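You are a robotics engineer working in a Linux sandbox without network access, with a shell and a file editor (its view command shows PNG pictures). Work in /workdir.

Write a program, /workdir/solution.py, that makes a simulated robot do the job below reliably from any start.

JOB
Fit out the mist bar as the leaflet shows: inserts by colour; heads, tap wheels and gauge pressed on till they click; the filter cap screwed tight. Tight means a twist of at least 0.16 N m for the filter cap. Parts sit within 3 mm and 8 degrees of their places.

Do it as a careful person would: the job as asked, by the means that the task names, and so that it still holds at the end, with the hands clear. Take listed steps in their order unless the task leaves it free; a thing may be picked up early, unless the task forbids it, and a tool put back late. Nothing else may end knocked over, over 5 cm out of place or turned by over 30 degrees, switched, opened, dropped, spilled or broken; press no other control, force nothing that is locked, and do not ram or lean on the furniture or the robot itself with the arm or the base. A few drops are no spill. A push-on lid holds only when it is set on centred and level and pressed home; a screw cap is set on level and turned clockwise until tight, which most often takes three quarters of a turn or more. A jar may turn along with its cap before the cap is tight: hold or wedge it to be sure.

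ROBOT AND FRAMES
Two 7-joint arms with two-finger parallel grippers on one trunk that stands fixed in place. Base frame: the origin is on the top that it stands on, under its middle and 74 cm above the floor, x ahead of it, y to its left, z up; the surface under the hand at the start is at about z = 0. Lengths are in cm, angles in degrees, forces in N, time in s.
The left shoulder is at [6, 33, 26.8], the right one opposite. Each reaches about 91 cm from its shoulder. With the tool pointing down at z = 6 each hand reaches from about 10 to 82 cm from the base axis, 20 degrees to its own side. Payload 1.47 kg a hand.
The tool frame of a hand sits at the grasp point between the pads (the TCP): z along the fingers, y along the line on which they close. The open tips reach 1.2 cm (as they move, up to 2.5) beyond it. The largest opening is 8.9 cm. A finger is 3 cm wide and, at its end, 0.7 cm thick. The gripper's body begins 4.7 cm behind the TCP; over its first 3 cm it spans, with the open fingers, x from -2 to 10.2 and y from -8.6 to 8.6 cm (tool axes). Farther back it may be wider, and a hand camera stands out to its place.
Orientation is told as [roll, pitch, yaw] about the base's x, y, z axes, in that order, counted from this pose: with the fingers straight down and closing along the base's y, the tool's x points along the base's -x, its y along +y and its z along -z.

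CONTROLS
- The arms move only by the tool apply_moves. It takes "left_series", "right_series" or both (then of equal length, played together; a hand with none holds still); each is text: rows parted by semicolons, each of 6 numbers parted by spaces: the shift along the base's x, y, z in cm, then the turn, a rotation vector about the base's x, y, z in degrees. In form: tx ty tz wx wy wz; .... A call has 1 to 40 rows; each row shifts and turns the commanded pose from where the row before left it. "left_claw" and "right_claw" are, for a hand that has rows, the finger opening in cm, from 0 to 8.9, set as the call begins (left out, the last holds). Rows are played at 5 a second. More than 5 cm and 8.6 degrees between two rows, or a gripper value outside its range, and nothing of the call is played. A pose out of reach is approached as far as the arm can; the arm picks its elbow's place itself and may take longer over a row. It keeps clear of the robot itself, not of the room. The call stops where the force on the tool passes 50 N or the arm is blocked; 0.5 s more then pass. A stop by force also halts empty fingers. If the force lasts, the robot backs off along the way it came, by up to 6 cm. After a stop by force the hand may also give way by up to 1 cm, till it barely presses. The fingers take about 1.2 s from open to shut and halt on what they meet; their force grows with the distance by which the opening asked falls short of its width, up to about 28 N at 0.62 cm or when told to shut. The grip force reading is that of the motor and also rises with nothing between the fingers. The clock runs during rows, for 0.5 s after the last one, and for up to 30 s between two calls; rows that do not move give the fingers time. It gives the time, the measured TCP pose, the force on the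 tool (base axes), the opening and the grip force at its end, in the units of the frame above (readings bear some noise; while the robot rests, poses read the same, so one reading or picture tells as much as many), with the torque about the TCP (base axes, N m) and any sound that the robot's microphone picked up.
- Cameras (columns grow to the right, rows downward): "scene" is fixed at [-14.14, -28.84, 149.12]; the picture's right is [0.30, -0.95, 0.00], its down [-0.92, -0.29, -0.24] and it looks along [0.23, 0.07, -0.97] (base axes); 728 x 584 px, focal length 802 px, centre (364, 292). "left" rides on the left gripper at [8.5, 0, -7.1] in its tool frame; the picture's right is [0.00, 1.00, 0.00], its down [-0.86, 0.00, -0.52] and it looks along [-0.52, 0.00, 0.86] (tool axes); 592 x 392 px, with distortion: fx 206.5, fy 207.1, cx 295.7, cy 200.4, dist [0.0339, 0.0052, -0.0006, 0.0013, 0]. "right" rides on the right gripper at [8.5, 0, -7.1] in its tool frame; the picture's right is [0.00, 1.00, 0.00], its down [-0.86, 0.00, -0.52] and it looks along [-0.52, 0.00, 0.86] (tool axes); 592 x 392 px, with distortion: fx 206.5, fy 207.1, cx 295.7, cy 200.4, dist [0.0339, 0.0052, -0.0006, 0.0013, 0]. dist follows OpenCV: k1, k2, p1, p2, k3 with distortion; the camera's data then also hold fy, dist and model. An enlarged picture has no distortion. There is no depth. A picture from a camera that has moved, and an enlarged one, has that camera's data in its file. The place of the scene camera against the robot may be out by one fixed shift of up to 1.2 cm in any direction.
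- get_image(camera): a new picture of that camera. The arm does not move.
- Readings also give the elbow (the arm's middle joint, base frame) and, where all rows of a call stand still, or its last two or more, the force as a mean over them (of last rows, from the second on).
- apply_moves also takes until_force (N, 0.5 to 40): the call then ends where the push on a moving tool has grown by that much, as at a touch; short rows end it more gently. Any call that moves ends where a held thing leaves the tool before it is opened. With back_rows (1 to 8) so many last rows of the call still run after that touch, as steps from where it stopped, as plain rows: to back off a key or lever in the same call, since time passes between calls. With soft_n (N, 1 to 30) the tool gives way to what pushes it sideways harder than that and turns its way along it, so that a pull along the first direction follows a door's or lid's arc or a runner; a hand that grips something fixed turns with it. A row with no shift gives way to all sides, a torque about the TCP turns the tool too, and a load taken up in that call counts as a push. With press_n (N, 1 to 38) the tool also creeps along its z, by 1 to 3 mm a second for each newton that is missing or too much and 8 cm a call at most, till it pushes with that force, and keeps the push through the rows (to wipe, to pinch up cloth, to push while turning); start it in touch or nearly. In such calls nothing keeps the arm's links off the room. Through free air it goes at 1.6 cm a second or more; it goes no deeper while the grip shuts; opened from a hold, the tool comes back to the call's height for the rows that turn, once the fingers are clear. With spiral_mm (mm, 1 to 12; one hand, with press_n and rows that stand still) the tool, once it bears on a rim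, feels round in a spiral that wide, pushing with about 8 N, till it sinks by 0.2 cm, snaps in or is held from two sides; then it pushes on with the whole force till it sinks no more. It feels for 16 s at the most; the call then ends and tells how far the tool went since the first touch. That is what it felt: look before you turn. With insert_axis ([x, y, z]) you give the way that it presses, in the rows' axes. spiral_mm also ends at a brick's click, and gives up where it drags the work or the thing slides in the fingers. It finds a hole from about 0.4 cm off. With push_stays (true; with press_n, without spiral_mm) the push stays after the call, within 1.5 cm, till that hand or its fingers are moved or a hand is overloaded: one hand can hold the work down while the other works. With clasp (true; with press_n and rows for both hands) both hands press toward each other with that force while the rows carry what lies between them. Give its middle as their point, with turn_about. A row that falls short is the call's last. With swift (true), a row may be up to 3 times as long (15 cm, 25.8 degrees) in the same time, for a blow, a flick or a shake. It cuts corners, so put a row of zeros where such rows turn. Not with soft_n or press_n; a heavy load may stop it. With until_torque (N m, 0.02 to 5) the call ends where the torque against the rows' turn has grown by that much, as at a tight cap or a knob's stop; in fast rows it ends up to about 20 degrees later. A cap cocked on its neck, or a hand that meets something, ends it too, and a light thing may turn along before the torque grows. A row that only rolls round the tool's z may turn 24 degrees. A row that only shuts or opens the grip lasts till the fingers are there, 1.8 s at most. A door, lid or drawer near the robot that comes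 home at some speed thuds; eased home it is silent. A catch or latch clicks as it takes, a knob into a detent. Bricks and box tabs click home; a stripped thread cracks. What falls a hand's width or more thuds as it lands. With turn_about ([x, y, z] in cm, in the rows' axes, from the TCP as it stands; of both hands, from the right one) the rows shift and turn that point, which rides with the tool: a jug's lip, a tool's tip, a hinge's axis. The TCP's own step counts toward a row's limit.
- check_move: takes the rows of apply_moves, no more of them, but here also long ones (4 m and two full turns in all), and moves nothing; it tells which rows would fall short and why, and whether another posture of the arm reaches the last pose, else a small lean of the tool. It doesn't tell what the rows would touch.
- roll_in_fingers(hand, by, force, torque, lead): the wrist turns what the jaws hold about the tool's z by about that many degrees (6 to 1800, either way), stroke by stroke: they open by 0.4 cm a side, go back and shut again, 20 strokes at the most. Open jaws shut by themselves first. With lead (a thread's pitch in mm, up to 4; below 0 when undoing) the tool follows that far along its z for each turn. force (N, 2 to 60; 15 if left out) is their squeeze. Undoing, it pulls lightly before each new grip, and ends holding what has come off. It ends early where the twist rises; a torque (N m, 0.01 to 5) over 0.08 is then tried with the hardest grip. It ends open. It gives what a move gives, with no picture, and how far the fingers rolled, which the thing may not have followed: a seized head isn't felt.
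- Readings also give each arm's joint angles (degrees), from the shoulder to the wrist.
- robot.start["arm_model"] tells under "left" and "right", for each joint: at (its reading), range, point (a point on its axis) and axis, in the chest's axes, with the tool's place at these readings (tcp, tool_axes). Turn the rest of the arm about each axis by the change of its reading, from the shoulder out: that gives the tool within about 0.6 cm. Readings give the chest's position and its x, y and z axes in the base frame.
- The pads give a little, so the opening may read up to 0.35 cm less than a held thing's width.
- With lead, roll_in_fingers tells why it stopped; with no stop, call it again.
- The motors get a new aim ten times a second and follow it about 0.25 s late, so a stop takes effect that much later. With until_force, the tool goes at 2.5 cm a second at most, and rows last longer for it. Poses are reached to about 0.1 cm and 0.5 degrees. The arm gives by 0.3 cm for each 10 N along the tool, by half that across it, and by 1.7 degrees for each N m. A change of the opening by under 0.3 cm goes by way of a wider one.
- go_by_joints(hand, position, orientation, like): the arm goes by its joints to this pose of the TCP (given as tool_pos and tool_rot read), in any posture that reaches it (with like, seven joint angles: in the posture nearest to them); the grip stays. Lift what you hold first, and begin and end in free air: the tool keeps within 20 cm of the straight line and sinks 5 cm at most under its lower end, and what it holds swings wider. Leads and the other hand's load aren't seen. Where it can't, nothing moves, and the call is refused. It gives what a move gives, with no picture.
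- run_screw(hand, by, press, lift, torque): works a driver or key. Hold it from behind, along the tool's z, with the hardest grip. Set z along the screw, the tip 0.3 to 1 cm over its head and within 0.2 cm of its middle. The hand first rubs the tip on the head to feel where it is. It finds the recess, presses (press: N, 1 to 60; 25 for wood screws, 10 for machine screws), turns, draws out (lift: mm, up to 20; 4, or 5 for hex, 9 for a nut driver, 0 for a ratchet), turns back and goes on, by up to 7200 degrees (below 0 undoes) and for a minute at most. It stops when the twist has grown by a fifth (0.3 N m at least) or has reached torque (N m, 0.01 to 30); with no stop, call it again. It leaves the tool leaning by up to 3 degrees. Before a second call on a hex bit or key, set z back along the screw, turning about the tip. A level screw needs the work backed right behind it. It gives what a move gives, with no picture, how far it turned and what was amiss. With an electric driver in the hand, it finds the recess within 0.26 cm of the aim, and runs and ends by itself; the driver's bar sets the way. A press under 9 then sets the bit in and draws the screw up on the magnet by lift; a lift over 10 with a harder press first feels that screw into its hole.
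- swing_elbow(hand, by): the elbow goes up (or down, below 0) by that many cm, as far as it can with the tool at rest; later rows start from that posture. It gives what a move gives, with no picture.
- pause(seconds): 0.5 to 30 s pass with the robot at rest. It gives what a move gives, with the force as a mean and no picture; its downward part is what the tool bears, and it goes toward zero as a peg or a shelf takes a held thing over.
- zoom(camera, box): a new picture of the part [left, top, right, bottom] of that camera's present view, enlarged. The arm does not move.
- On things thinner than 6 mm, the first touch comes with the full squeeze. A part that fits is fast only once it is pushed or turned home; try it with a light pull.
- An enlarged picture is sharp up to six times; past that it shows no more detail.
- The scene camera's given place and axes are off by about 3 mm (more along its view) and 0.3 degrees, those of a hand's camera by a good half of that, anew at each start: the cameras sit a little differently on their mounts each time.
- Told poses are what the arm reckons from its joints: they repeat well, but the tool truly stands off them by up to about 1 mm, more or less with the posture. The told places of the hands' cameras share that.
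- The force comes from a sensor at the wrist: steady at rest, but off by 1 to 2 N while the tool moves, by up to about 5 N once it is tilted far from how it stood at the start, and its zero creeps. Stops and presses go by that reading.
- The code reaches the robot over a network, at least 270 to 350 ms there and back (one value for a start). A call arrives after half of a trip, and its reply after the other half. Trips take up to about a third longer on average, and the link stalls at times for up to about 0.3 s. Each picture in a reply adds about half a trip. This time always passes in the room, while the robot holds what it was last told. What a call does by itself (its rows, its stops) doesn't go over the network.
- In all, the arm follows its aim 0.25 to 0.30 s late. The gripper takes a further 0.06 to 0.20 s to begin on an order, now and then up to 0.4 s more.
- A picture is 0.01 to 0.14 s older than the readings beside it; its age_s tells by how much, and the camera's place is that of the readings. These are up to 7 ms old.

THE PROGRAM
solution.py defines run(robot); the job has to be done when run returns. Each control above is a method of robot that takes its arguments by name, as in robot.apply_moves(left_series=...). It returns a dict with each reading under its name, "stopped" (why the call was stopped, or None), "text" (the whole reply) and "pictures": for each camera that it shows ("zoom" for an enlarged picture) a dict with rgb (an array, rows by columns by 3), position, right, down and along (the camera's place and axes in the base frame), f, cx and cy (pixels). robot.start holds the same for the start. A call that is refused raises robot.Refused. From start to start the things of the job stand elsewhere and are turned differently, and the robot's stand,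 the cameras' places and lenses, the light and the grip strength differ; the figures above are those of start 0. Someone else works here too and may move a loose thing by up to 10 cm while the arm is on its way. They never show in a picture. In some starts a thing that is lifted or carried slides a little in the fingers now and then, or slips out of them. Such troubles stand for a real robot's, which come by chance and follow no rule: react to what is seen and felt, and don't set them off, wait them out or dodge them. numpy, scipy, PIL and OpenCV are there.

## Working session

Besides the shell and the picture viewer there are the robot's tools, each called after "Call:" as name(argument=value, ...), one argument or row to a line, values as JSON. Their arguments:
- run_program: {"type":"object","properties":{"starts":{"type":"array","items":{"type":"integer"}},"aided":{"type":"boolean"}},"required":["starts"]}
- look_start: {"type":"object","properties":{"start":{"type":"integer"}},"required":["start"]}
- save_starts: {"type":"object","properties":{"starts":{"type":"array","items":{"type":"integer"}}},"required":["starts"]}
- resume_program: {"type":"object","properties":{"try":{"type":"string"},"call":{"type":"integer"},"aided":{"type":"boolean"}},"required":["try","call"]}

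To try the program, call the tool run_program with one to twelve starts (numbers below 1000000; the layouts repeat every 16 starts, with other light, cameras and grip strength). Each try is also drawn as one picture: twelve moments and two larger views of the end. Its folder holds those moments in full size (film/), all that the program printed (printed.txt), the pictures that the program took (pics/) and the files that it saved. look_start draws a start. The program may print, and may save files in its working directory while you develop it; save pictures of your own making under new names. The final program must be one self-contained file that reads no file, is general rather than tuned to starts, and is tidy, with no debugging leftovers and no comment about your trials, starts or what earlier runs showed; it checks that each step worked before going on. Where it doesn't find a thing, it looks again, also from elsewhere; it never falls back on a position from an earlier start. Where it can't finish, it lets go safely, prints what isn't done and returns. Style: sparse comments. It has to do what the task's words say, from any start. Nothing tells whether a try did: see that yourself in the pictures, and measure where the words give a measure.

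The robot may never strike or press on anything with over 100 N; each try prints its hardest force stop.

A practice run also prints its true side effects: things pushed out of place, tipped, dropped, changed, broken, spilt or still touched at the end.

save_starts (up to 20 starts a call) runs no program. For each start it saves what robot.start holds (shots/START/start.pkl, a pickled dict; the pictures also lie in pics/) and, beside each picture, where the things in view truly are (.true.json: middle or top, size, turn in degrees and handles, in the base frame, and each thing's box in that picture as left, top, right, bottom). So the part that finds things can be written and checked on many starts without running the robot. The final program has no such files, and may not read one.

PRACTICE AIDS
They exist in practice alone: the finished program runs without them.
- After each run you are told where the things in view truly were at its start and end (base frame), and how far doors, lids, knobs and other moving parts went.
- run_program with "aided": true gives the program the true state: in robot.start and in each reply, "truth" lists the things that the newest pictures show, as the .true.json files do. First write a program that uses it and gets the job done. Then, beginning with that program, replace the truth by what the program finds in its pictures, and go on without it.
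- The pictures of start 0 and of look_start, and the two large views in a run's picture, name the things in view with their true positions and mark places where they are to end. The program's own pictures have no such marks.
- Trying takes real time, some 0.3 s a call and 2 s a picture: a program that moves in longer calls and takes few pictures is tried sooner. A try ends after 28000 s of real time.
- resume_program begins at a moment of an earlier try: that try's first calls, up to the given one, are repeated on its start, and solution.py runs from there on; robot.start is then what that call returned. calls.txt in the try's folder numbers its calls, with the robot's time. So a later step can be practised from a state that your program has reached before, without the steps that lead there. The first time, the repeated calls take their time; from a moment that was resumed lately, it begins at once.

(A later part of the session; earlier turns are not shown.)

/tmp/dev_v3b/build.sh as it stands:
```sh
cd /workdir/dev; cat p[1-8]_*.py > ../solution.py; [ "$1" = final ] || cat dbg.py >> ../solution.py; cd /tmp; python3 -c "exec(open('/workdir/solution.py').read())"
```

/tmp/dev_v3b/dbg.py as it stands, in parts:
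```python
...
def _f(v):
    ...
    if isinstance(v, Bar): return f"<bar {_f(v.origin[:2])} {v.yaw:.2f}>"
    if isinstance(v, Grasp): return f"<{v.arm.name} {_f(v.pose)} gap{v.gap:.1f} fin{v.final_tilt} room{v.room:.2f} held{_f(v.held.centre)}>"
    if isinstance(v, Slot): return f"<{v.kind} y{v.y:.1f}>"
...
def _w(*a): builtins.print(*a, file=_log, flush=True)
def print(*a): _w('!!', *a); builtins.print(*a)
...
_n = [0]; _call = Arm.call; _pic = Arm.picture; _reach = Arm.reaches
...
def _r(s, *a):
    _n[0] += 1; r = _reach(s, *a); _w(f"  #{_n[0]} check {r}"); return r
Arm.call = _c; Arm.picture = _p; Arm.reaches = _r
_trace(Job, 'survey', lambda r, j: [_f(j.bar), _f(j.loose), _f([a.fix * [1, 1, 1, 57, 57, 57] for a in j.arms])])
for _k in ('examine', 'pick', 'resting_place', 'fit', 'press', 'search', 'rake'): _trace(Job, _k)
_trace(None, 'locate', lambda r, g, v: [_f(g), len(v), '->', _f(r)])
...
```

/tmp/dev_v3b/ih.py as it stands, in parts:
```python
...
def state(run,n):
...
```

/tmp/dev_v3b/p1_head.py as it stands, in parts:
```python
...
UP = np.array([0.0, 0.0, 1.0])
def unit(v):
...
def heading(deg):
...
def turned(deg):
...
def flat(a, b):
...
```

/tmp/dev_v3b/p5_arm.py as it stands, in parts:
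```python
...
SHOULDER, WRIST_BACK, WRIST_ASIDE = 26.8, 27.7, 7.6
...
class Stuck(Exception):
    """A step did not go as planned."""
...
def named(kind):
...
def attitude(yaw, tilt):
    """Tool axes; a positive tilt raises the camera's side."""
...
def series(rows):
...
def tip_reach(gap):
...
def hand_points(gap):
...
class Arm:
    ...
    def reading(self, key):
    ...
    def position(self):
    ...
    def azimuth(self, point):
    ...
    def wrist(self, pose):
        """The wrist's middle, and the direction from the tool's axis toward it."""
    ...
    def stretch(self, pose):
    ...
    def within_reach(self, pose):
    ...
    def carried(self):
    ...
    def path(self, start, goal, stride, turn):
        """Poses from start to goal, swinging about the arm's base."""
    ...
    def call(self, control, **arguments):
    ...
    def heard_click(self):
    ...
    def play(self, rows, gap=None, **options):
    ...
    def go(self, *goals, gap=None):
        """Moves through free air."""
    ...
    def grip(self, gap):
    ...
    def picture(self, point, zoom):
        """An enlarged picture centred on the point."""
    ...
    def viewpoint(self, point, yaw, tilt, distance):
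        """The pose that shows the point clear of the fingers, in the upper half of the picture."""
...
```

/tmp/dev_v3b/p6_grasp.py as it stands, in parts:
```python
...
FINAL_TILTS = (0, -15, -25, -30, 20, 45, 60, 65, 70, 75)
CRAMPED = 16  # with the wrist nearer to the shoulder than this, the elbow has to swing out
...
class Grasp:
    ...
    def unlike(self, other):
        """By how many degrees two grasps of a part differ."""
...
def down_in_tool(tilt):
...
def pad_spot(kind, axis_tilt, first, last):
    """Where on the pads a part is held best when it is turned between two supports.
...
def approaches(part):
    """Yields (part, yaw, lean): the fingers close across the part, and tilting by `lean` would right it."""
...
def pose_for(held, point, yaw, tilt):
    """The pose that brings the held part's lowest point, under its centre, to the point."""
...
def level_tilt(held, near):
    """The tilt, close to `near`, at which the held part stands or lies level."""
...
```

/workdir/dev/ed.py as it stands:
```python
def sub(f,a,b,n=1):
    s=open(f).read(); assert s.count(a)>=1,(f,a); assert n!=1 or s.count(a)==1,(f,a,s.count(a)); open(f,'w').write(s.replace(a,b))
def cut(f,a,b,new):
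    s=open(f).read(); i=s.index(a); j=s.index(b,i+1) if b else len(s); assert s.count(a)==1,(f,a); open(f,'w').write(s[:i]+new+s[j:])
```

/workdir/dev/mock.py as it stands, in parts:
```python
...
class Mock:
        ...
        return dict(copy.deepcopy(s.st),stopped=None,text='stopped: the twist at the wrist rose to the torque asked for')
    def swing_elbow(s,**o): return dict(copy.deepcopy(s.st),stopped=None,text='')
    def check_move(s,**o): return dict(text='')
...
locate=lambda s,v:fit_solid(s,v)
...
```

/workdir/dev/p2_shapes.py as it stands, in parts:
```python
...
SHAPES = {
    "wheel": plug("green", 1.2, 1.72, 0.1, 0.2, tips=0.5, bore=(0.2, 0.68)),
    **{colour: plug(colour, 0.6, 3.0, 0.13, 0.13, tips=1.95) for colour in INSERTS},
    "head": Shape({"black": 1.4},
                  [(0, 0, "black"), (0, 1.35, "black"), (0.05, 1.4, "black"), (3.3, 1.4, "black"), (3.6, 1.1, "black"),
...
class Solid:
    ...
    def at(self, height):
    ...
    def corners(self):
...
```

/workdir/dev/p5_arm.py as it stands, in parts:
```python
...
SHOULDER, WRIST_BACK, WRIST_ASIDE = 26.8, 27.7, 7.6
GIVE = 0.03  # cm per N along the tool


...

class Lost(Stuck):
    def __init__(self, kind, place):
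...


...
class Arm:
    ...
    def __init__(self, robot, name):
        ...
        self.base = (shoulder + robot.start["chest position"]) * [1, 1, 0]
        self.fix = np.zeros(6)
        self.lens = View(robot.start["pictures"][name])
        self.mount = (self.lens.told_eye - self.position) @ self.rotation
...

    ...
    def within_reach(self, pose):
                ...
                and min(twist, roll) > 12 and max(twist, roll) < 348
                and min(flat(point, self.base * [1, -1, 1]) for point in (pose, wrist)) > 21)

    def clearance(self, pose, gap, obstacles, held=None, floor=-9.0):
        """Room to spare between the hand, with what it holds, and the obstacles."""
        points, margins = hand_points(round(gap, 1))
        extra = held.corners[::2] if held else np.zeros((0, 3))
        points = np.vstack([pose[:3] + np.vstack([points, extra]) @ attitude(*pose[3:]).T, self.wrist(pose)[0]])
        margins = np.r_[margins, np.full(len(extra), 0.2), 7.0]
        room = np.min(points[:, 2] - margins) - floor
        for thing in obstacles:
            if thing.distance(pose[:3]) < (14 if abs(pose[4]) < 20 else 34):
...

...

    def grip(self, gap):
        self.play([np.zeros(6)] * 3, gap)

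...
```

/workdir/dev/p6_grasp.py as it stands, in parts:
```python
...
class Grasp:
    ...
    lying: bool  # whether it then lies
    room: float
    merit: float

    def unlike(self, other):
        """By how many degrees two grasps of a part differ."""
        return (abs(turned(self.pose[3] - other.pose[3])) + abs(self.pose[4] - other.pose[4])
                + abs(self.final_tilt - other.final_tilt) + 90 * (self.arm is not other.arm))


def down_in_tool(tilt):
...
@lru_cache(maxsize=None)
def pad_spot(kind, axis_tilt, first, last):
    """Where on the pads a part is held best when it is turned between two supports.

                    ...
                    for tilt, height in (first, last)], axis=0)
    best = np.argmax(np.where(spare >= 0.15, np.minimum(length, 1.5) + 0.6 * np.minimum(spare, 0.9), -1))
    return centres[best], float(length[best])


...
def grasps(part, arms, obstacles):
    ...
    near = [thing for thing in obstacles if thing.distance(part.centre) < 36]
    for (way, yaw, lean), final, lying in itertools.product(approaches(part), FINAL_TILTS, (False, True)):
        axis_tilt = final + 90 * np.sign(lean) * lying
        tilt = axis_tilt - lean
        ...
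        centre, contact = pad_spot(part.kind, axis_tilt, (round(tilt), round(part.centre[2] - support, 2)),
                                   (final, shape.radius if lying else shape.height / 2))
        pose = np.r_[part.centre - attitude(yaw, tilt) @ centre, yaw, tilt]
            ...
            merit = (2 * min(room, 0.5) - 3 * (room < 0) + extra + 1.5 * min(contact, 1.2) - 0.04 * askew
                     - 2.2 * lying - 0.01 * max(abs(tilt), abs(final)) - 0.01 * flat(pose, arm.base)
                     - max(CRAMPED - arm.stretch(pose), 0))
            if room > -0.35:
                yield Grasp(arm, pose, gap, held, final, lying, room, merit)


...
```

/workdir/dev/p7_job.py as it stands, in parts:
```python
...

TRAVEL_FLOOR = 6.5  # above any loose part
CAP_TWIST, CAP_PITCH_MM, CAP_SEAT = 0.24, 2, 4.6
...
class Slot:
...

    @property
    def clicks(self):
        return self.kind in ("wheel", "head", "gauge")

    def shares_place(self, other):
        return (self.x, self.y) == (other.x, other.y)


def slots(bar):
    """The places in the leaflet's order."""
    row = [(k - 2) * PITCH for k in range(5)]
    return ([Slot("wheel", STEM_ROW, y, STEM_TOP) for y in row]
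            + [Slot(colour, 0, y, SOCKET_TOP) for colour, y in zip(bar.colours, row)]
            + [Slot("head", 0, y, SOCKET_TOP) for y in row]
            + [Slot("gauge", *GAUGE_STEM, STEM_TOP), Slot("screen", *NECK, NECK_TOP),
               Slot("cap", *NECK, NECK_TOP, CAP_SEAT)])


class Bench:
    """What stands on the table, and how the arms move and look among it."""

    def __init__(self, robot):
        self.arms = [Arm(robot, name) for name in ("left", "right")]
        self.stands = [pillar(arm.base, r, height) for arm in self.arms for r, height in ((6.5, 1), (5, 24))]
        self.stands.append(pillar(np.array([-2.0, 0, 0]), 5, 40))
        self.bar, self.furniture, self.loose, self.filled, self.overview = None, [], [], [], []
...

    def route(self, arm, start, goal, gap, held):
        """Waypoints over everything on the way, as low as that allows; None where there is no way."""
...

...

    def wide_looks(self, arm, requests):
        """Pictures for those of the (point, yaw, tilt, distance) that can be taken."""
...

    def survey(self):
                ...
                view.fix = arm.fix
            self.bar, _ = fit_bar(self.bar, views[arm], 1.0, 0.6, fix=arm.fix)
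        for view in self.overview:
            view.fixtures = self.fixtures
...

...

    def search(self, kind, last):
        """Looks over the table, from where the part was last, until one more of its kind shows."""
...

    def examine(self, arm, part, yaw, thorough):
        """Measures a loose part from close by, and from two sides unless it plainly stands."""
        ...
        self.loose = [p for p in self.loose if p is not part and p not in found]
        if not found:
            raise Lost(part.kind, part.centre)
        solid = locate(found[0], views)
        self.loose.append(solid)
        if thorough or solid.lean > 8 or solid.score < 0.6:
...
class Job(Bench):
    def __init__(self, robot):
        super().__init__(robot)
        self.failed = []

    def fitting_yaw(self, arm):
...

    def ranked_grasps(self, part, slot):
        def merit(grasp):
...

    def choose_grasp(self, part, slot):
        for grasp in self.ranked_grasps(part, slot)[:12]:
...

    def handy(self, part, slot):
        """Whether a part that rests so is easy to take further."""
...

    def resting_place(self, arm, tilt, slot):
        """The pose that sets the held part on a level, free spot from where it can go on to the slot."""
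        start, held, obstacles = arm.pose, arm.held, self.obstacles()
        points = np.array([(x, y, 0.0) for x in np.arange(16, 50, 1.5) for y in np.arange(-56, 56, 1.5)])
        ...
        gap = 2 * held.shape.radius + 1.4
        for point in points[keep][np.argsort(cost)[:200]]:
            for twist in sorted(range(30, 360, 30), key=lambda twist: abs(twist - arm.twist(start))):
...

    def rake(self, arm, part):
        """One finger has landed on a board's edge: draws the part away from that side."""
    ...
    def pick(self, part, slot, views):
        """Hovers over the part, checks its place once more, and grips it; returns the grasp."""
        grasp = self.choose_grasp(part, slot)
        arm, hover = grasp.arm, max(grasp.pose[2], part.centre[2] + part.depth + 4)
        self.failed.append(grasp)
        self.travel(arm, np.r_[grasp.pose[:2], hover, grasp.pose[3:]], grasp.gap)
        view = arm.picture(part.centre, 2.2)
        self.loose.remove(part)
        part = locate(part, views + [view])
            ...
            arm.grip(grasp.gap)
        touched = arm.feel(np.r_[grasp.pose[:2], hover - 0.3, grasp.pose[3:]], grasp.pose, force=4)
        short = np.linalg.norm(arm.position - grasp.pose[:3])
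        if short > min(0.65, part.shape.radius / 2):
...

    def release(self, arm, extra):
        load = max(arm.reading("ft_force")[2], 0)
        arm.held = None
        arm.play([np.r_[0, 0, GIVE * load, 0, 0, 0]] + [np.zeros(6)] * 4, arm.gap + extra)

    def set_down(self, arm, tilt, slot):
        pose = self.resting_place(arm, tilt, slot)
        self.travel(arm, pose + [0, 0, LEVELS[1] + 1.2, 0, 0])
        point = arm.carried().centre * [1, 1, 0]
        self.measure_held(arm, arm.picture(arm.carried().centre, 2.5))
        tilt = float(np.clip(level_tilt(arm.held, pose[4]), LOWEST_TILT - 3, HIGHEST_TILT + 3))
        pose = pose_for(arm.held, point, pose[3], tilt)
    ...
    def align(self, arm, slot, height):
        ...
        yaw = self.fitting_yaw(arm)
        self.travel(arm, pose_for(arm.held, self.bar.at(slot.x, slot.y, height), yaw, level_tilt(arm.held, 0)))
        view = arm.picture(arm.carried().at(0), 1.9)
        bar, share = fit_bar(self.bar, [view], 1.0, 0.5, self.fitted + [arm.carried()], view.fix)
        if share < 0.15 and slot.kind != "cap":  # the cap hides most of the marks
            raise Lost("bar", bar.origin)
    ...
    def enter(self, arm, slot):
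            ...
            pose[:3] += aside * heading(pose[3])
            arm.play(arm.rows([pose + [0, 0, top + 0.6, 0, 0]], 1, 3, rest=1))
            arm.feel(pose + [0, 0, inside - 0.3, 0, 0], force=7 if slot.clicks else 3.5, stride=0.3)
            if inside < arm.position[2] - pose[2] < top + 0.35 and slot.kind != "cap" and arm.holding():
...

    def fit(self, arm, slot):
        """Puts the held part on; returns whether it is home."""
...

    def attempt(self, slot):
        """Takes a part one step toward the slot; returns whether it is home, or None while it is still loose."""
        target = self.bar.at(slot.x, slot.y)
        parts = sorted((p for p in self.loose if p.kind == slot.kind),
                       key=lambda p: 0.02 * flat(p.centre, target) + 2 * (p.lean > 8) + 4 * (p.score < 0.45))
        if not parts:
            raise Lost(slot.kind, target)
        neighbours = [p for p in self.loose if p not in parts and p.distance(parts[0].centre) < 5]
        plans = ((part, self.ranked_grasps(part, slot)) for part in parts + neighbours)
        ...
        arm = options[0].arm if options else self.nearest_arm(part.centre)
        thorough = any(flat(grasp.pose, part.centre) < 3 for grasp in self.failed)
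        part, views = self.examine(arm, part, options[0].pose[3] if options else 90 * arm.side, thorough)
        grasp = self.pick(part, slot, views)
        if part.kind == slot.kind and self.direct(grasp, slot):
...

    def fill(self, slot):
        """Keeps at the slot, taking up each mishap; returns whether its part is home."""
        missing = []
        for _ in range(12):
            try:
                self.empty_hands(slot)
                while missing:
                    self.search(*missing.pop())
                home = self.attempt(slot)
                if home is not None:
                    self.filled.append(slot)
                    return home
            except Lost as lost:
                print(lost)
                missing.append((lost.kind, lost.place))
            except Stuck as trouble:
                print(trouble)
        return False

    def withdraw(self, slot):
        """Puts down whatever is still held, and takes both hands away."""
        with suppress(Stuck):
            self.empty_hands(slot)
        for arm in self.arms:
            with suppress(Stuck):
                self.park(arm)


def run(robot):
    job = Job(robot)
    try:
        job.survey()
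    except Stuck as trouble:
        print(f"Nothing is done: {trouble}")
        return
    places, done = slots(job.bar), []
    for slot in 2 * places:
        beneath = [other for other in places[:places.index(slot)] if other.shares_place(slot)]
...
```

```bash
cd /workdir/dev; python3 - <<'E'
from ed import *
# ---- arm
sub('p5_arm.py','GIVE = 0.03  # cm per N along the tool\n','PARKED_JOINTS = [-41, -31, 0, 131, 0, 80, -86]\n')
sub('p5_arm.py','''        self.fix = np.zeros(6)
''','''        self.other_base = self.base * [1, -1, 1]
        self.fix = np.zeros(6)
''')
sub('p5_arm.py','min(flat(point, self.base * [1, -1, 1]) for point','min(flat(point, self.other_base) for point')
sub('p5_arm.py','''        """Room to spare between the hand, with what it holds, and the obstacles."""
        points, margins = hand_points(round(gap, 1))
        extra = held.corners[::2] if held else np.zeros((0, 3))
        points = np.vstack([pose[:3] + np.vstack([points, extra]) @ attitude(*pose[3:]).T, self.wrist(pose)[0]])
        margins = np.r_[margins, np.full(len(extra), 0.2), 7.0]
        room = np.min(points[:, 2] - margins) - floor
''','''        """Room to spare between the hand, with what it holds, and the obstacles or the robot itself."""
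        points, margins = hand_points(round(gap, 1))
        extra = held.corners[::2] if held else np.zeros((0, 3))
        points = np.vstack([pose[:3] + np.vstack([points, extra]) @ attitude(*pose[3:]).T, self.wrist(pose)[0]])
        margins = np.r_[margins, np.full(len(extra), 0.2), 7.0]
        room = min(np.min(points[:, 2] - margins) - floor,
                   np.min(np.hypot(*(points - self.base)[:, :2].T) - np.where(points[:, 2] < 9.5, 7.7, 7.0)),
                   np.min(np.linalg.norm(points - self.other_base - SHOULDER * UP, axis=1) - margins) - 12)
''')
cut('p5_arm.py','    @property\n    def tangled','    def grip(','''    @property
    def tangled(self):
        """Whether the elbow has swung out or turned over, which brings the joints near their limits."""
        aside = (self.reading("elbow") - self.base) @ heading(self.azimuth(self.position) + 90)
        return abs(aside) > 17 or abs(self.reading("joint angles")[2]) > 90

    def untangle(self):
        with suppress(Stuck):
            self.call("go_by_joints", hand=self.name, position=self.position.tolist(),
                      orientation=self.reading("tool_rot").tolist(), like=PARKED_JOINTS)

    def reaches(self, *goals):
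        rows = self.rows(goals, 7, 18)
        if len(rows) > 40:
            rows = self.rows(goals, 15, 40)[:40]
        return "fall short" not in self.robot.check_move(**{f"{self.name}_series": series(rows)})["text"]

    def feel(self, *goals, force, stride=0.5):
        """Moves slowly and leaves no push behind; true where a touch ended the move."""
        touched = bool(self.play(self.rows(goals, stride, 3, rest=1), until_force=force))
        if not touched and np.linalg.norm(self.reading("ft_force")) > 5:
            self.play([np.r_[np.clip(self.position - goals[-1][:3], -1, 1), 0, 0, 0]])
        return touched

''')
# ---- grasps
sub('p6_grasp.py','''        return (abs(turned(self.pose[3] - other.pose[3])) + abs(self.pose[4] - other.pose[4])
                + abs(self.final_tilt - other.final_tilt) + 90 * (self.arm is not other.arm))
''','''        return (abs(turned(self.pose[3] - other.pose[3])) + abs(self.pose[4] - other.pose[4])
                + abs(self.final_tilt - other.final_tilt) + 90 * (self.arm is not other.arm)
                + 25 * abs(self.edge - other.edge))
''')
sub('p6_grasp.py','''    room: float
''','''    edge: int  # toward which edge of the pads it is held, 0 for neither
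    room: float
''')
sub('p6_grasp.py','def pad_spot(kind, axis_tilt, first, last):','def pad_spot(kind, axis_tilt, first, last, edge):')
sub('p6_grasp.py','''    best = np.argmax(np.where(spare >= 0.15, np.minimum(length, 1.5) + 0.6 * np.minimum(spare, 0.9), -1))
''','''    merit = np.minimum(length, 1.5) + 0.6 * np.minimum(spare, 0.9)
    if edge:
        merit = 0.5 * merit + (length > 0.7) * (5 + edge * centres @ down_in_tool(first[0] + 90))
    best = np.argmax(np.where(spare >= 0.15, merit, -1))
''')
sub('p6_grasp.py','''    for (way, yaw, lean), final, lying in itertools.product(approaches(part), FINAL_TILTS, (False, True)):
''','''    edges = (0, 1, -1) if min(flat(part.centre, arm.base) for arm in arms) < 13 else (0,)
    for (way, yaw, lean), final, lying, edge in itertools.product(approaches(part), FINAL_TILTS, (False, True), edges):
''')
sub('p6_grasp.py','(final, shape.radius if lying else shape.height / 2))','(final, shape.radius if lying else shape.height / 2), edge)')
sub('p6_grasp.py','''                     - 2.2 * lying - 0.01 * max(abs(tilt), abs(final)) - 0.01 * flat(pose, arm.base)
                     - max(CRAMPED - arm.stretch(pose), 0))
''','''                     - 2.2 * lying - 0.5 * abs(edge) - 0.01 * max(abs(tilt), abs(final)) - 0.01 * flat(pose, arm.base)
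                     - max(CRAMPED - arm.stretch(pose), 0) - 0.1 * max(30 - flat(pose, arm.other_base), 0))
''')
sub('p6_grasp.py','final, lying, room, merit)','final, lying, edge, room, merit)')
# ---- job
cut('p7_job.py','    def route(self','    def wide_looks','''    def routes(self, arm, goal, gap):
        """Lists of waypoints over everything on the way, the lowest first."""
        start, obstacles = arm.pose, self.obstacles()

        def room(pose, floor=TRAVEL_FLOOR):
            return arm.clearance(pose, gap, obstacles, arm.held, floor)

        def above(pose, height, aside):
            away = (pose[:3] - self.nearest_arm(pose).base) * [1, 1, 0]
            shift = aside * unit(away) * (np.linalg.norm(away) < 26)
            return np.r_[pose[:2] + shift[:2], max(pose[2], height), pose[3:]]

        for height, radius, aside in itertools.product((11, 13.5, 16, 20, 26, 34), (0, 40, 27), (0, 6)):
            ends = [above(pose, height, aside) for pose in (start, goal)]
            slants = [(low, high) for low, high in zip((start, goal), ends) if flat(low, high) > 0]
            turns = [np.r_[(arm.base + radius * heading(arm.azimuth(p)))[:2], p[2:4], 0] for p in ends if radius]
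            stops = ends[:1] + turns + ends[1:]
            steps = [ends[0]]
            for stop in stops[1:]:
                steps += arm.path(steps[-1], stop, 3, 12)
            if ((slants or not aside) and all(map(arm.within_reach, steps[4:-1]))
                    and all(arm.lowest(p, gap) > TRAVEL_FLOOR + 0.8 for p in ends)
                    and all(room(p, -9) > min(room(low, -9), 0.2) - 0.1
                            for low, high in slants for p in np.linspace(low, high, 12))
                    and all(room(p) > 0.8 for p in steps[2:-1])):
                stops = [start] + stops + [goal]
                yield [b for a, b in zip(stops, stops[1:]) if np.abs(a - b).max() > 0.01] or [goal]

    def move(self, arm, goal, gap=None, then=()):
        """Goes to the goal by a route from which the arm can go on to `then`; false where there is none."""
        for stops in itertools.islice(self.routes(arm, goal, max(arm.gap, gap or 0)), 4):
            if arm.reaches(*stops, *then):
                arm.parked = False
                arm.go(*stops, gap=gap)
                return True
        return False

    def park(self, arm):
        if not arm.parked:
            arm.parked = self.move(arm, np.r_[arm.base + [24, 21 * arm.side, 32], 135 * arm.side, 0])
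            if arm.parked and arm.tangled:
                arm.untangle()

    def travel(self, arm, goal, gap=None, then=()):
        """Moves one arm, with the other out of its way; false where it cannot get there."""
        self.park(next(other for other in self.arms if other is not arm))
        if arm.tangled:
            if arm.held and self.move(arm, goal, gap, then):
                return True
            self.park(arm)
        return self.move(arm, goal, gap, then)

    def look(self, arm, point, yaw, tilt=0, distance=22, zoom=2.2):
        """A picture of the point from the free viewpoint that is nearest to the one asked for."""
        options = itertools.product(range(-180, 180, 15), {tilt, 0, 20, -15, -25}, (0, 5, 12))
        obstacles, refused = self.obstacles(), []
        for turn, lean, farther in sorted(options, key=lambda o: abs(o[0]) + 2 * abs(o[1] - tilt) + 6 * o[2]):
            pose = arm.viewpoint(point, yaw + turn, lean, distance + farther)
            if (len(refused) < 6 and all(np.abs(pose - other).sum() > 25 for other in refused) and arm.within_reach(pose)
                    and arm.clearance(pose, arm.gap, obstacles, floor=TRAVEL_FLOOR) > 1.2):
                if self.travel(arm, pose):
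                    view = arm.picture(point, zoom)
                    view.fixtures = self.fixtures
                    return view
                refused.append(pose)
        raise Stuck("there is no free viewpoint")

''')
sub('p7_job.py','''            self.bar, _ = fit_bar(self.bar, views[arm], 1.0, 0.6, fix=arm.fix)
''','''            for reach in (0.6, 0.6, 1.0, 0.6):
                self.bar, share = fit_bar(self.bar, views[arm], 1.0, reach, fix=arm.fix)
                if share > 0.75:
                    break
''')
cut('p7_job.py','    def search(self','    def examine','''    def glance(self, point, turn=0):
        arm = self.nearest_arm(point)
        for view in self.wide_looks(arm, [(point * [1, 1, 0], (90 + turn) * arm.side, 7, 32)]):
            self.update(view)

    def search(self, kind, last):
        """Looks over the table, from where the part was last and then from another side, until one shows."""
        grid = [np.array([x, y, 0.0]) for x in (14, 34, 54) for y in self.bar.origin[1] + np.arange(-54, 60, 16)]
        for turn, point in itertools.product((0, 120), [last] + sorted(grid, key=lambda point: flat(point, last))):
            self.glance(point, turn)
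            if any(part.kind == kind for part in self.loose):
                return
        raise Missing(f"no {named(kind)} is to be found")

''')
sub('p7_job.py','''        if not found:
            raise Lost(part.kind, part.centre)
        solid = locate(found[0], views)
''','''        solid = locate((found + [part])[0], views)
        if not found and (solid.score < 0.7 or flat(solid.centre, part.centre) > 0.7):
            raise Lost(part.kind, part.centre)
''')
sub('p7_job.py','        self.failed = []\n','        self.failed, self.last_seen = [], {}\n')
cut('p7_job.py','    def choose_grasp','    def handy','''    def hover(self, part, slot):
        """Brings a hand over the part, ready for the best grasp that it can reach; returns that grasp."""
        refused = []
        for grasp in self.ranked_grasps(part, slot):
            if len(refused) < 8 and all(grasp.unlike(other) >= 25 for other in refused):
                self.failed.append(grasp)
                height = max(grasp.pose[2], part.centre[2] + part.depth + 4)
                if self.travel(grasp.arm, np.r_[grasp.pose[:2], height, grasp.pose[3:]], grasp.gap, [grasp.pose]):
                    return grasp
                refused.append(grasp)
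        raise Stuck(f"there is no way to grip the {named(part.kind)}")

''')
sub('p7_job.py','''    def resting_place(self, arm, tilt, slot):
        """The pose that sets the held part on a level, free spot from where it can go on to the slot."""
''','''    def resting_places(self, arm, tilt, slot):
        """Poses that set the held part on a level, free spot from where it can go on to the slot."""
''')
cut('p7_job.py','        for point in points[keep][np.argsort(cost)[:200]]','    def rake','''        offered = []
        for point in points[keep][np.argsort(cost)[:200]]:
            for twist in sorted(range(30, 360, 30), key=lambda twist: abs(twist - arm.twist(start))):
                pose = pose_for(held, point, arm.azimuth(point) + twist, tilt)
                if (all(flat(pose, other) > 6 or abs(turned(pose[3] - other[3])) > 75 for other in offered)
                        and arm.within_reach(pose) and arm.clearance(pose, gap, obstacles) > 1.0
                        and self.handy(held.moved(attitude(*pose[3:]), pose[:3]), slot)):
                    offered.append(pose)
                    yield pose

''')
sub('p7_job.py','''        grasp = self.choose_grasp(part, slot)
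        arm, hover = grasp.arm, max(grasp.pose[2], part.centre[2] + part.depth + 4)
        self.failed.append(grasp)
        self.travel(arm, np.r_[grasp.pose[:2], hover, grasp.pose[3:]], grasp.gap)
        view = arm.picture(part.centre, 2.2)
''','''        grasp = self.hover(part, slot)
        arm = grasp.arm
        view = arm.picture(part.centre, 2.2)
''')
sub('p7_job.py','''        touched = arm.feel(np.r_[grasp.pose[:2], hover - 0.3, grasp.pose[3:]], grasp.pose, force=4)
''','''        touched = arm.feel(np.r_[grasp.pose[:2], arm.position[2] - 0.3, grasp.pose[3:]], grasp.pose, force=4)
''')
cut('p7_job.py','    def release(self','        point = arm.carried().centre','''    def release(self, arm, extra):
        arm.held = None
        arm.play([np.zeros(6)] * 5, arm.gap + extra)

    def set_down(self, arm, tilt, slot):
        for pose in itertools.islice(self.resting_places(arm, tilt, slot), 10):
            if self.travel(arm, pose + [0, 0, LEVELS[1] + 1.2, 0, 0], then=[pose]):
                break
        else:
            raise Stuck("there is no free spot to set a part down")
''')
sub('p7_job.py','''        self.travel(arm, pose_for(arm.held, self.bar.at(slot.x, slot.y, height), yaw, level_tilt(arm.held, 0)))
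        view = arm.picture(arm.carried().at(0), 1.9)
        bar, share = fit_bar(self.bar, [view], 1.0, 0.5, self.fitted + [arm.carried()], view.fix)
''','''        pose = pose_for(arm.held, self.bar.at(slot.x, slot.y), yaw, level_tilt(arm.held, 0))
        if not self.travel(arm, pose + [0, 0, height, 0, 0], then=[pose + [0, 0, slot.seat, 0, 0]]):
            raise Stuck(f"the {arm.name} arm has no way to the bar")
        view, hiding = arm.picture(arm.carried().at(0), 1.9), self.fitted + [arm.carried()]
        bar, share = fit_bar(self.bar, [view], 1.0, 0.5, hiding, view.fix)
        if share < 0.6 and slot.kind != "cap":
            bar, share = fit_bar(bar, [view], 1.0, 0.5, hiding, view.fix)
''')
sub('p7_job.py','''            arm.play(arm.rows([pose + [0, 0, top + 0.6, 0, 0]], 1, 3, rest=1))
            arm.feel(pose''','''            if not arm.feel(pose + [0, 0, top + 0.6, 0, 0], force=6):
                arm.feel(pose''')
cut('p7_job.py','    def fit(self','    def attempt','''    def retake(self, arm, slot, rise):
        """Grips a part again that stands proud on its slot."""
        shape = SHAPES[slot.kind]
        reach = tip_reach(2 * shape.radius) + shape.tips
        arm.play([np.r_[0, 0, 0.4, 0, 0, 0]] + [np.zeros(6)] * 4, 2 * shape.radius + 1.0)
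        arm.feel(np.r_[arm.position[:2], slot.seat + rise + reach, arm.pose[3], 0], force=4)
        arm.grip(0)
        arm.held = Solid(slot.kind, UP * (reach - shape.height / 2), -UP)

    def fit(self, arm, slot):
        """Puts the held part on; returns whether it is home."""
        arm.heard.clear()
        pose = self.enter(arm, slot)
        if slot.kind == "cap":
            return self.screw(arm, slot)
        deeper, force, leeway = (0.75, 17, 0.6) if slot.clicks else (0.3, 3.5, 0.35)
        if not (slot.clicks and arm.heard_click()):
            arm.feel(pose + [0, 0, slot.seat - deeper, 0, 0], force=force, stride=0.25)
        if slot.clicks:
            if not arm.heard_click() and arm.carried().at(0)[2] > slot.seat + leeway:
                arm.play([np.zeros(6)] * 3, press_n=14, spiral_mm=3)
            if arm.heard_click():
                self.release(arm, 0.9)
                return True
            self.measure_held(arm, arm.picture(arm.carried().at(0), 1.9))
        if arm.carried().at(0)[2] < slot.seat + leeway:
            self.release(arm, 0.9)
            rise = self.press(arm, slot, 26 if slot.clicks else 3)
            if rise < -0.4:
                raise Lost(slot.kind, arm.position)
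            if slot.clicks and arm.heard_click() or rise < (0.1 if slot.clicks else 0.3):
                return True
            self.retake(arm, slot, rise)
        raise Stuck(f"the {named(slot.kind)} does not go down to its seat")

''')
sub('p7_job.py','''        parts = sorted((p for p in self.loose if p.kind == slot.kind),
                       key=lambda p: 0.02 * flat(p.centre, target) + 2 * (p.lean > 8) + 4 * (p.score < 0.45))
        if not parts:
            raise Lost(slot.kind, target)
''','''        if all(part.kind != slot.kind for part in self.loose):
            self.search(slot.kind, self.last_seen.get(slot.kind, target))
        parts = sorted((p for p in self.loose if p.kind == slot.kind), key=lambda p: (
            0.02 * flat(p.centre, target) + 2 * (p.lean > 8) + 4 * (p.score < 0.45) + 0.7 * self.failures(p)))
''')
sub('p7_job.py','''        thorough = any(flat(grasp.pose, part.centre) < 3 for grasp in self.failed)
        part, views = self.examine(arm, part, options[0].pose[3] if options else 90 * arm.side, thorough)
''','''        part, views = self.examine(arm, part, options[0].pose[3] if options else 90 * arm.side, self.failures(part) > 0)
''')
sub('p7_job.py','''    def ranked_grasps''','''    def failures(self, part):
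        return sum(flat(grasp.pose, part.centre) < 3 for grasp in self.failed)

    def ranked_grasps''')
cut('p7_job.py','    def fill(self','def run(','''    def fill(self, slot):
        """Keeps at the slot, taking up each mishap; returns whether its part is home."""
        strays = []
        for _ in range(10):
            if max(arm.state["clock"] for arm in self.arms) > TIME_LIMIT:
                break
            try:
                self.empty_hands(slot)
                while strays:
                    stray = strays.pop()
                    self.survey() if stray.kind == "bar" else self.glance(stray.place)
                home = self.attempt(slot)
                if home is not None:
                    self.filled.append(slot)
                    return home
            except Stuck as trouble:
                print(trouble)
                if isinstance(trouble, Missing):
                    break
                if isinstance(trouble, Lost):
                    strays.append(trouble)
                    self.last_seen[trouble.kind] = trouble.place
        return False

    def withdraw(self, slot):
        """Puts down whatever is still held, and takes both hands away."""
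        with suppress(Stuck):
            self.empty_hands(slot)
        for arm in self.arms:
            with suppress(Stuck):
                if arm.held:
                    arm.feel(arm.pose * [1, 1, 0, 1, 1], force=2.5)
                    self.release(arm, 1.4)
                self.park(arm)


''')
sub('p7_job.py','TRAVEL_FLOOR = 6.5','TIME_LIMIT = 2400  # s\nTRAVEL_FLOOR = 6.5')
sub('p5_arm.py','class Lost(Stuck)','''class Missing(Stuck):
    """A part is nowhere on the table."""


class Lost(Stuck)''')
cut('p5_arm.py','    def clearance(self','        room = min(np.min','''    def hull(self, pose, gap):
        """Points on the hand, what it holds and the wrist, each with the margin that it needs."""
        points, margins = hand_points(round(gap, 1))
        extra = self.held.corners[::2] if self.held else np.zeros((0, 3))
        points = np.vstack([pose[:3] + np.vstack([points, extra]) @ attitude(*pose[3:]).T, self.wrist(pose)[0]])
        return points, np.r_[margins, np.full(len(extra), 0.2), 7.0]

    def lowest(self, pose, gap):
        points, margins = self.hull(pose, gap)
        return np.min(points[:, 2] - margins)

    def clearance(self, pose, gap, obstacles, held=None, floor=-9.0):
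        """Room to spare between the hand, with what it holds, and the obstacles or the robot itself."""
        points, margins = self.hull(pose, gap, held)
''')
sub('p5_arm.py','''    def hull(self, pose, gap):''','''    def hull(self, pose, gap, held):''')
sub('p5_arm.py','extra = self.held.corners[::2] if self.held else','extra = held.corners[::2] if held else')
sub('p5_arm.py','self.hull(pose, gap)\n','self.hull(pose, gap, self.held)\n')
sub('dbg.py',"'resting_place', 'fit', 'press', 'search', 'rake'","'fit', 'press', 'search', 'rake', 'retake', 'glance'")
sub('dbg.py','''    _n[0] += 1; r = _reach(s, *a); _w(f"  #{_n[0]} check {r}"); return r''','''    _n[0] += 1; ck = s.robot.check_move; T = []
    class P:
        def check_move(self, **k): T.append(ck(**k)); return T[-1]
    rb, s.robot = s.robot, P()
    try: r = _reach(s, *a)
    finally: s.robot = rb
    if not r: _w(f"  #{_n[0]} check {_f(s)} {_f(a)}", T[0]['text'][20:170])
    return r''')
sub('dbg.py',"fin{v.final_tilt} room","fin{v.final_tilt} e{v.edge} room")
sub('mock.py','    def swing_elbow','    def go_by_joints')
E
python3 -c "
from lib import *
print(attitude(0,-30)@down_in_tool(60), attitude(0,45)@down_in_tool(135))"; sh build.sh && time sh mockall.sh
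```

```text
[ 1.00000000e+00  0.00000000e+00 -3.03318571e-16] [ 1.00000000e+00  0.00000000e+00 -1.99673462e-16]
layout 0: fitted 18 calls 459 pics 95 clock 671 cpu 44
layout 1: fitted 18 calls 421 pics 85 clock 612 cpu 54
layout 2: fitted 18 calls 415 pics 83 clock 605 cpu 52
layout 3: fitted 18 calls 450 pics 92 clock 654 cpu 52
layout 4: fitted 18 calls 433 pics 89 clock 644 cpu 45
layout 5: fitted 18 calls 393 pics 77 clock 585 cpu 41
layout 6: fitted 18 calls 425 pics 85 clock 618 cpu 55
layout 7: fitted 18 calls 454 pics 92 clock 658 cpu 53
real	3m22.349s
user	6m34.368s
sys	0m2.005s
```

```bash
cd /workdir && ls && ls dev && wc -l dev/p*.py solution.py && cat dev/build.sh
```

```text
dev
pics
runs
shots
solution.py
start0
base.py
build.sh
dbg.py
dims.py
e1.py
e10.py
e11.py
e2.py
e3.py
e4.py
e5.py
e6.py
e7.py
e8.py
e9.py
ed.py
ent.py
ex.sh
ids.py
ih.py
lg.sh
lib.py
mkworld.py
mock.py
mockall.sh
mont.py
p1_head.py
p2_shapes.py
p3_view.py
p4_scene.py
p5_arm.py
p6_grasp.py
p7_job.py
show.py
t_cal.py
t_col.py
t_det.py
t_dims.py
t_disc.py
t_ex.py
t_fp.py
t_g.py
t_g2.py
t_g3.py
t_ih.py
t_job.py
t_leaf.py
t_loc.py
t_ov.py
t_plan.py
t_probe.py
t_st.py
t_sv.py
t_tone.py
truth.py
util.py
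worlds
    55 dev/p1_head.py
   184 dev/p2_shapes.py
   183 dev/p3_view.py
   325 dev/p4_scene.py
   252 dev/p5_arm.py
   111 dev/p6_grasp.py
   509 dev/p7_job.py
  1671 solution.py
  3290 total
cd /workdir/dev; cat p[1-8]_*.py > ../solution.py; [ "$1" = final ] || cat dbg.py >> ../solution.py; cd /tmp; python3 -c "exec(open('/workdir/solution.py').read())"
```

```bash
cd /workdir/dev && cat p1_head.py p2_shapes.py
```

```text
"""Fits out the seedling mist bar: tap wheels, inserts, heads, gauge, filter screen, filter cap.

Lengths are in cm, angles in degrees, forces in N.
"""
import itertools
from contextlib import suppress
from dataclasses import dataclass, field
from functools import cached_property, lru_cache

import cv2
import numpy as np
from scipy.linalg import block_diag
from scipy.ndimage import gaussian_filter1d
from scipy.spatial import ConvexHull
from scipy.spatial.transform import Rotation

UP = np.array([0.0, 0.0, 1.0])


def unit(v):
    v = np.asarray(v, float)
    return v / (np.linalg.norm(v, axis=-1, keepdims=True) + 1e-12)


def heading(deg):
    return np.array([np.cos(np.radians(deg)), np.sin(np.radians(deg)), 0.0])


def bearing(v):
    return np.degrees(np.arctan2(v[1], v[0]))


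def turned(deg):
    return (deg + 180.0) % 360.0 - 180.0


def angle(a, b):
    return np.degrees(np.arccos(np.clip(np.dot(a, b), -1, 1)))


def spin(rotvec):
    return Rotation.from_rotvec(rotvec).as_matrix()


def flat(a, b):
    return float(np.hypot(a[0] - b[0], a[1] - b[1]))


def ramp(x, low, high):
    return np.clip((x - low) / (high - low), 0, 1)


def ring(centre, r, count=16):
    t = np.linspace(0, 2 * np.pi, count, endpoint=False)
    return centre + r * np.c_[np.cos(t), np.sin(t), 0 * t]


# ---------------------------------------------------------------- shapes

TONES = ("green", "red", "blue", "yellow", "black", "white", "grey", "plain")


class Shape:
    """A solid of revolution: rings of (height, radius, tone of the surface up to the next ring)."""

    def __init__(self, marks, rings, band, tips, bore=None, crease=None):
        self.marks = marks  # the tones that give it away, with the radius of their patches
        self.z, self.r = np.array([r[:2] for r in rings], float).T
        self.tones = [r[2] for r in rings[:-1]]
        self.polished = "grey" in marks
        self.band = band  # heights between which the pads can hold it
        self.tips = tips  # height of the fingertips in the grip that fits it
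        self.bore = bore  # shares of the radius inside and outside the hole in its underside
        self.crease = crease  # a ring that shows as an edge from all sides
        self.height, self.radius = self.z.max(), self.r.max()
        self.normals = unit(np.c_[np.diff(self.z), -np.diff(self.r)])

    def exposed(self, points, eye):
        sight = points[:, None] + unit(eye - points)[:, None] * np.arange(0.15, 6, 0.2)[:, None]
        radius = np.interp(sight[..., 2], self.z + 1e-6 * np.arange(len(self.z)), self.r, left=0, right=0)
        return (np.hypot(sight[..., 0], sight[..., 1]) > radius - 0.02).all(1)

    @cached_property
    def skin(self):
        """Patches of the coloured surface as (points, normals scaled by area, tones)."""
        patches = []
        for i, tone in enumerate(self.tones):
            length = np.hypot(self.z[i + 1] - self.z[i], self.r[i + 1] - self.r[i])
            count = int(np.ceil(length / min(0.45, self.radius / 2.5))) if tone in TONES[:-1] else 0
            for f in (np.arange(count) + 0.5) / max(count, 1):
                z, r = np.interp(f, (0, 1), self.z[i:i + 2]), np.interp(f, (0, 1), self.r[i:i + 2])
                patches.append((ring(UP * z, r), ring(UP * self.normals[i, 1], self.normals[i, 0]) * r * length / count,
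                                np.full(16, TONES.index(tone))))
        return tuple(np.concatenate(column) for column in zip(*patches))


def plug(tone, r, h, low, high, tips, bore=None):
    return Shape({tone: r}, [(0, 0, tone), (0, r - low, tone), (low, r, tone), (h - high, r, tone),
                             (h, r - high, tone), (h, 0, None)], (low, h - high), tips, bore=bore)


INSERTS = ("red", "blue", "yellow")
REVERSIBLE = INSERTS + ("screen",)
SHAPES = {
    "wheel": plug("green", 1.2, 1.72, 0.1, 0.2, tips=0.5, bore=(0.2, 0.68)),
    **{colour: plug(colour, 0.6, 3.0, 0.13, 0.13, tips=1.95) for colour in INSERTS},
    "head": Shape({"black": 1.4},
                  [(0, 0, "black"), (0, 1.35, "black"), (0.05, 1.4, "black"), (3.3, 1.4, "black"), (3.6, 1.1, "black"),
                   (3.6, 0.45, "black"), (4.6, 0.45, "yellow"), (4.6, 0.5, "yellow"), (4.75, 0.65, "yellow"),
                   (5.25, 0.65, "yellow"), (5.4, 0.5, "yellow"), (5.4, 0, None)], (0.1, 3.3), tips=1.6),
    "gauge": Shape({"white": 1.8, "grey": 1.0, "yellow": 1.0},
                   [(0, 0, "yellow"), (0, 1.3, "yellow"), (1.4, 1.3, "grey"), (1.4, 1.8, "grey"), (2.55, 1.8, "grey"),
                    (2.7, 1.68, "white"), (2.7, 0, None)], (1.45, 2.55), tips=1.1, crease=5),
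    "screen": Shape({"white": 1.2},
                    [(0, 0, "white"), (0, 1.1, "white"), (0.1, 1.2, "white"), (0.3, 1.2, "plain"), (3.9, 1.2, "white"),
                     (4.08, 1.2, "white"), (4.2, 1.08, "white"), (4.2, 0, None)], (0.1, 4.1), tips=3.05),
    "cap": plug("black", 2.46, 3.2, 0.06, 0.3, tips=1.6, bore=(0.6, 0.88)),
}


@dataclass(eq=False)
class Solid:
    kind: str
    centre: np.ndarray
    axis: np.ndarray = field(default_factory=UP.copy)
    score: float = 0.0

    @property
    def shape(self):
        return SHAPES[self.kind]

    @property
    def lean(self):
        return angle(self.axis, UP)

    @property
    def depth(self):
        """How far it reaches below its centre."""
        rise = (self.shape.z - self.shape.height / 2) * self.axis[2]
        return float(np.max(self.shape.r * np.hypot(*self.axis[:2]) - rise))

    def at(self, height):
        return self.centre + self.axis * (height - self.shape.height / 2)

    def moved(self, rotation, shift):
        return Solid(self.kind, rotation @ self.centre + shift, rotation @ self.axis, self.score)

    def flipped(self):
        return Solid(self.kind, self.centre, -self.axis, self.score)

    def frame(self, toward):
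        u = toward - self.axis * (toward @ self.axis)
        if np.linalg.norm(u) < 1e-6:
            u = np.cross(self.axis, [0.6, 0.8, 0.1])
        return np.array([unit(u), np.cross(self.axis, unit(u)), self.axis])

    @property
    def corners(self):
        local = np.concatenate([ring(UP * z, r) for z, r in zip(self.shape.z[1:-1], self.shape.r[1:-1])])
        return self.at(0) + local @ self.frame(UP)

    def distance(self, points):
        d = points - self.centre
        along = d @ self.axis
        side = np.linalg.norm(d - along[..., None] * self.axis, axis=-1) - self.shape.radius
        end = np.abs(along) - self.shape.height / 2
        return np.hypot(np.maximum(side, 0), np.maximum(end, 0)) + np.minimum(np.maximum(side, end), 0)

    def skin(self, eye):
        """Visible patches as (points, apparent areas, tones)."""
        frame = self.frame(eye - self.at(0))
        local_eye = frame @ (eye - self.at(0))
        points, normals, tones = self.shape.skin
        areas = (normals * unit(local_eye - points)).sum(1)
        if self.shape.polished:  # it mirrors the table wherever it does not face up
            areas = areas * (0.02 + ramp(unit(normals) @ frame[:, 2], 0.3, 0.7))
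        keep = areas > 0
        keep[keep] = self.shape.exposed(points[keep], local_eye)
        return self.at(0) + points[keep] @ frame, areas[keep], tones[keep]

    def edges(self, eye):
        """The visible outline as (points, tangents, outward directions, tones)."""
        s, foot = self.shape, self.at(0)
        frame = self.frame(eye - foot)
        local_eye = frame @ (eye - foot)
        normal, step, out = s.normals, np.clip(s.radius / 9, 0.08, 0.2), []

        def facing(k, cos):
            return normal[k, 0] * (local_eye[0] * cos - s.r[k]) + normal[k, 1] * (local_eye[2] - s.z[k])

        def add(z, r, t, tangent, outward, tone):
            e = np.c_[np.cos(t), np.sin(t), 0 * t]
            along = np.cross(UP, e) if tangent is None else e * tangent[0] + UP * tangent[1]
            edge = (e * np.reshape(r, (-1, 1)) + UP * np.reshape(z, (-1, 1)), along, e * outward[0] + UP * outward[1])
            if tone and (tone != "grey" or self.lean > 45):
                out.append((*edge, np.full(len(t), TONES.index(tone))))

        for i in range(1, len(s.z) - 1):
            t = np.linspace(0, 2 * np.pi, int(2 * np.pi * s.r[i] / step), endpoint=False)
            below, above = facing(i - 1, np.cos(t)) > 0, facing(i, np.cos(t)) > 0
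            if normal[i - 1, 0] * normal[i, 1] - normal[i - 1, 1] * normal[i, 0] > 1e-6:
                for seen, k in ((below & ~above, i - 1), (above & ~below, i)):
                    add(s.z[i], s.r[i], t[seen], None, normal[i - 1] + normal[i], s.tones[k])
            if i == s.crease:
                add(s.z[i], s.r[i], t[below & above], None, (normal[i, 1], -normal[i, 0]), s.tones[i])
            if normal[i, 0] > 1e-6 and abs(facing(i, 0)) < normal[i, 0] * local_eye[0]:
                side = np.arccos(-facing(i, 0) / (normal[i, 0] * local_eye[0]))
                n = int((s.z[i + 1] - s.z[i]) * unit(local_eye)[0] / step + 0.5)
                f = np.tile((np.arange(n) + 0.5) / max(n, 1), 2)
                add(s.z[i] + f * (s.z[i + 1] - s.z[i]), s.r[i] + f * (s.r[i + 1] - s.r[i]),
                    np.repeat([side, -side], n), (-normal[i, 1], normal[i, 0]), normal[i], s.tones[i])
        points, tangents, outward, tones = (np.concatenate(column) for column in zip(*out))
        keep = s.exposed(points, local_eye)
        return foot + points[keep] @ frame, tangents[keep] @ frame, outward[keep] @ frame, tones[keep]


def standing(kind, foot):
    return Solid(kind, foot + UP * SHAPES[kind].height / 2)


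class Block:
    """A convex obstacle."""

    def __init__(self, *corners):
        self.corners = np.vstack(corners)
        self.centre = self.corners.mean(0)
        self.faces = np.unique(ConvexHull(self.corners).equations.round(6), axis=0)

    def distance(self, points):
        return (points @ self.faces[:, :3].T + self.faces[:, 3]).max(-1)


def pillar(foot, r, height):
    return Block(ring(foot - UP, r), ring(foot + UP * height, r))


def circle(centre, r, tone, sign=1):
    e = ring(0, 1, int(20 + 16 * r))
    return centre + r * e, np.cross(UP, e), sign * e, np.full(len(e), TONES.index(tone))
```

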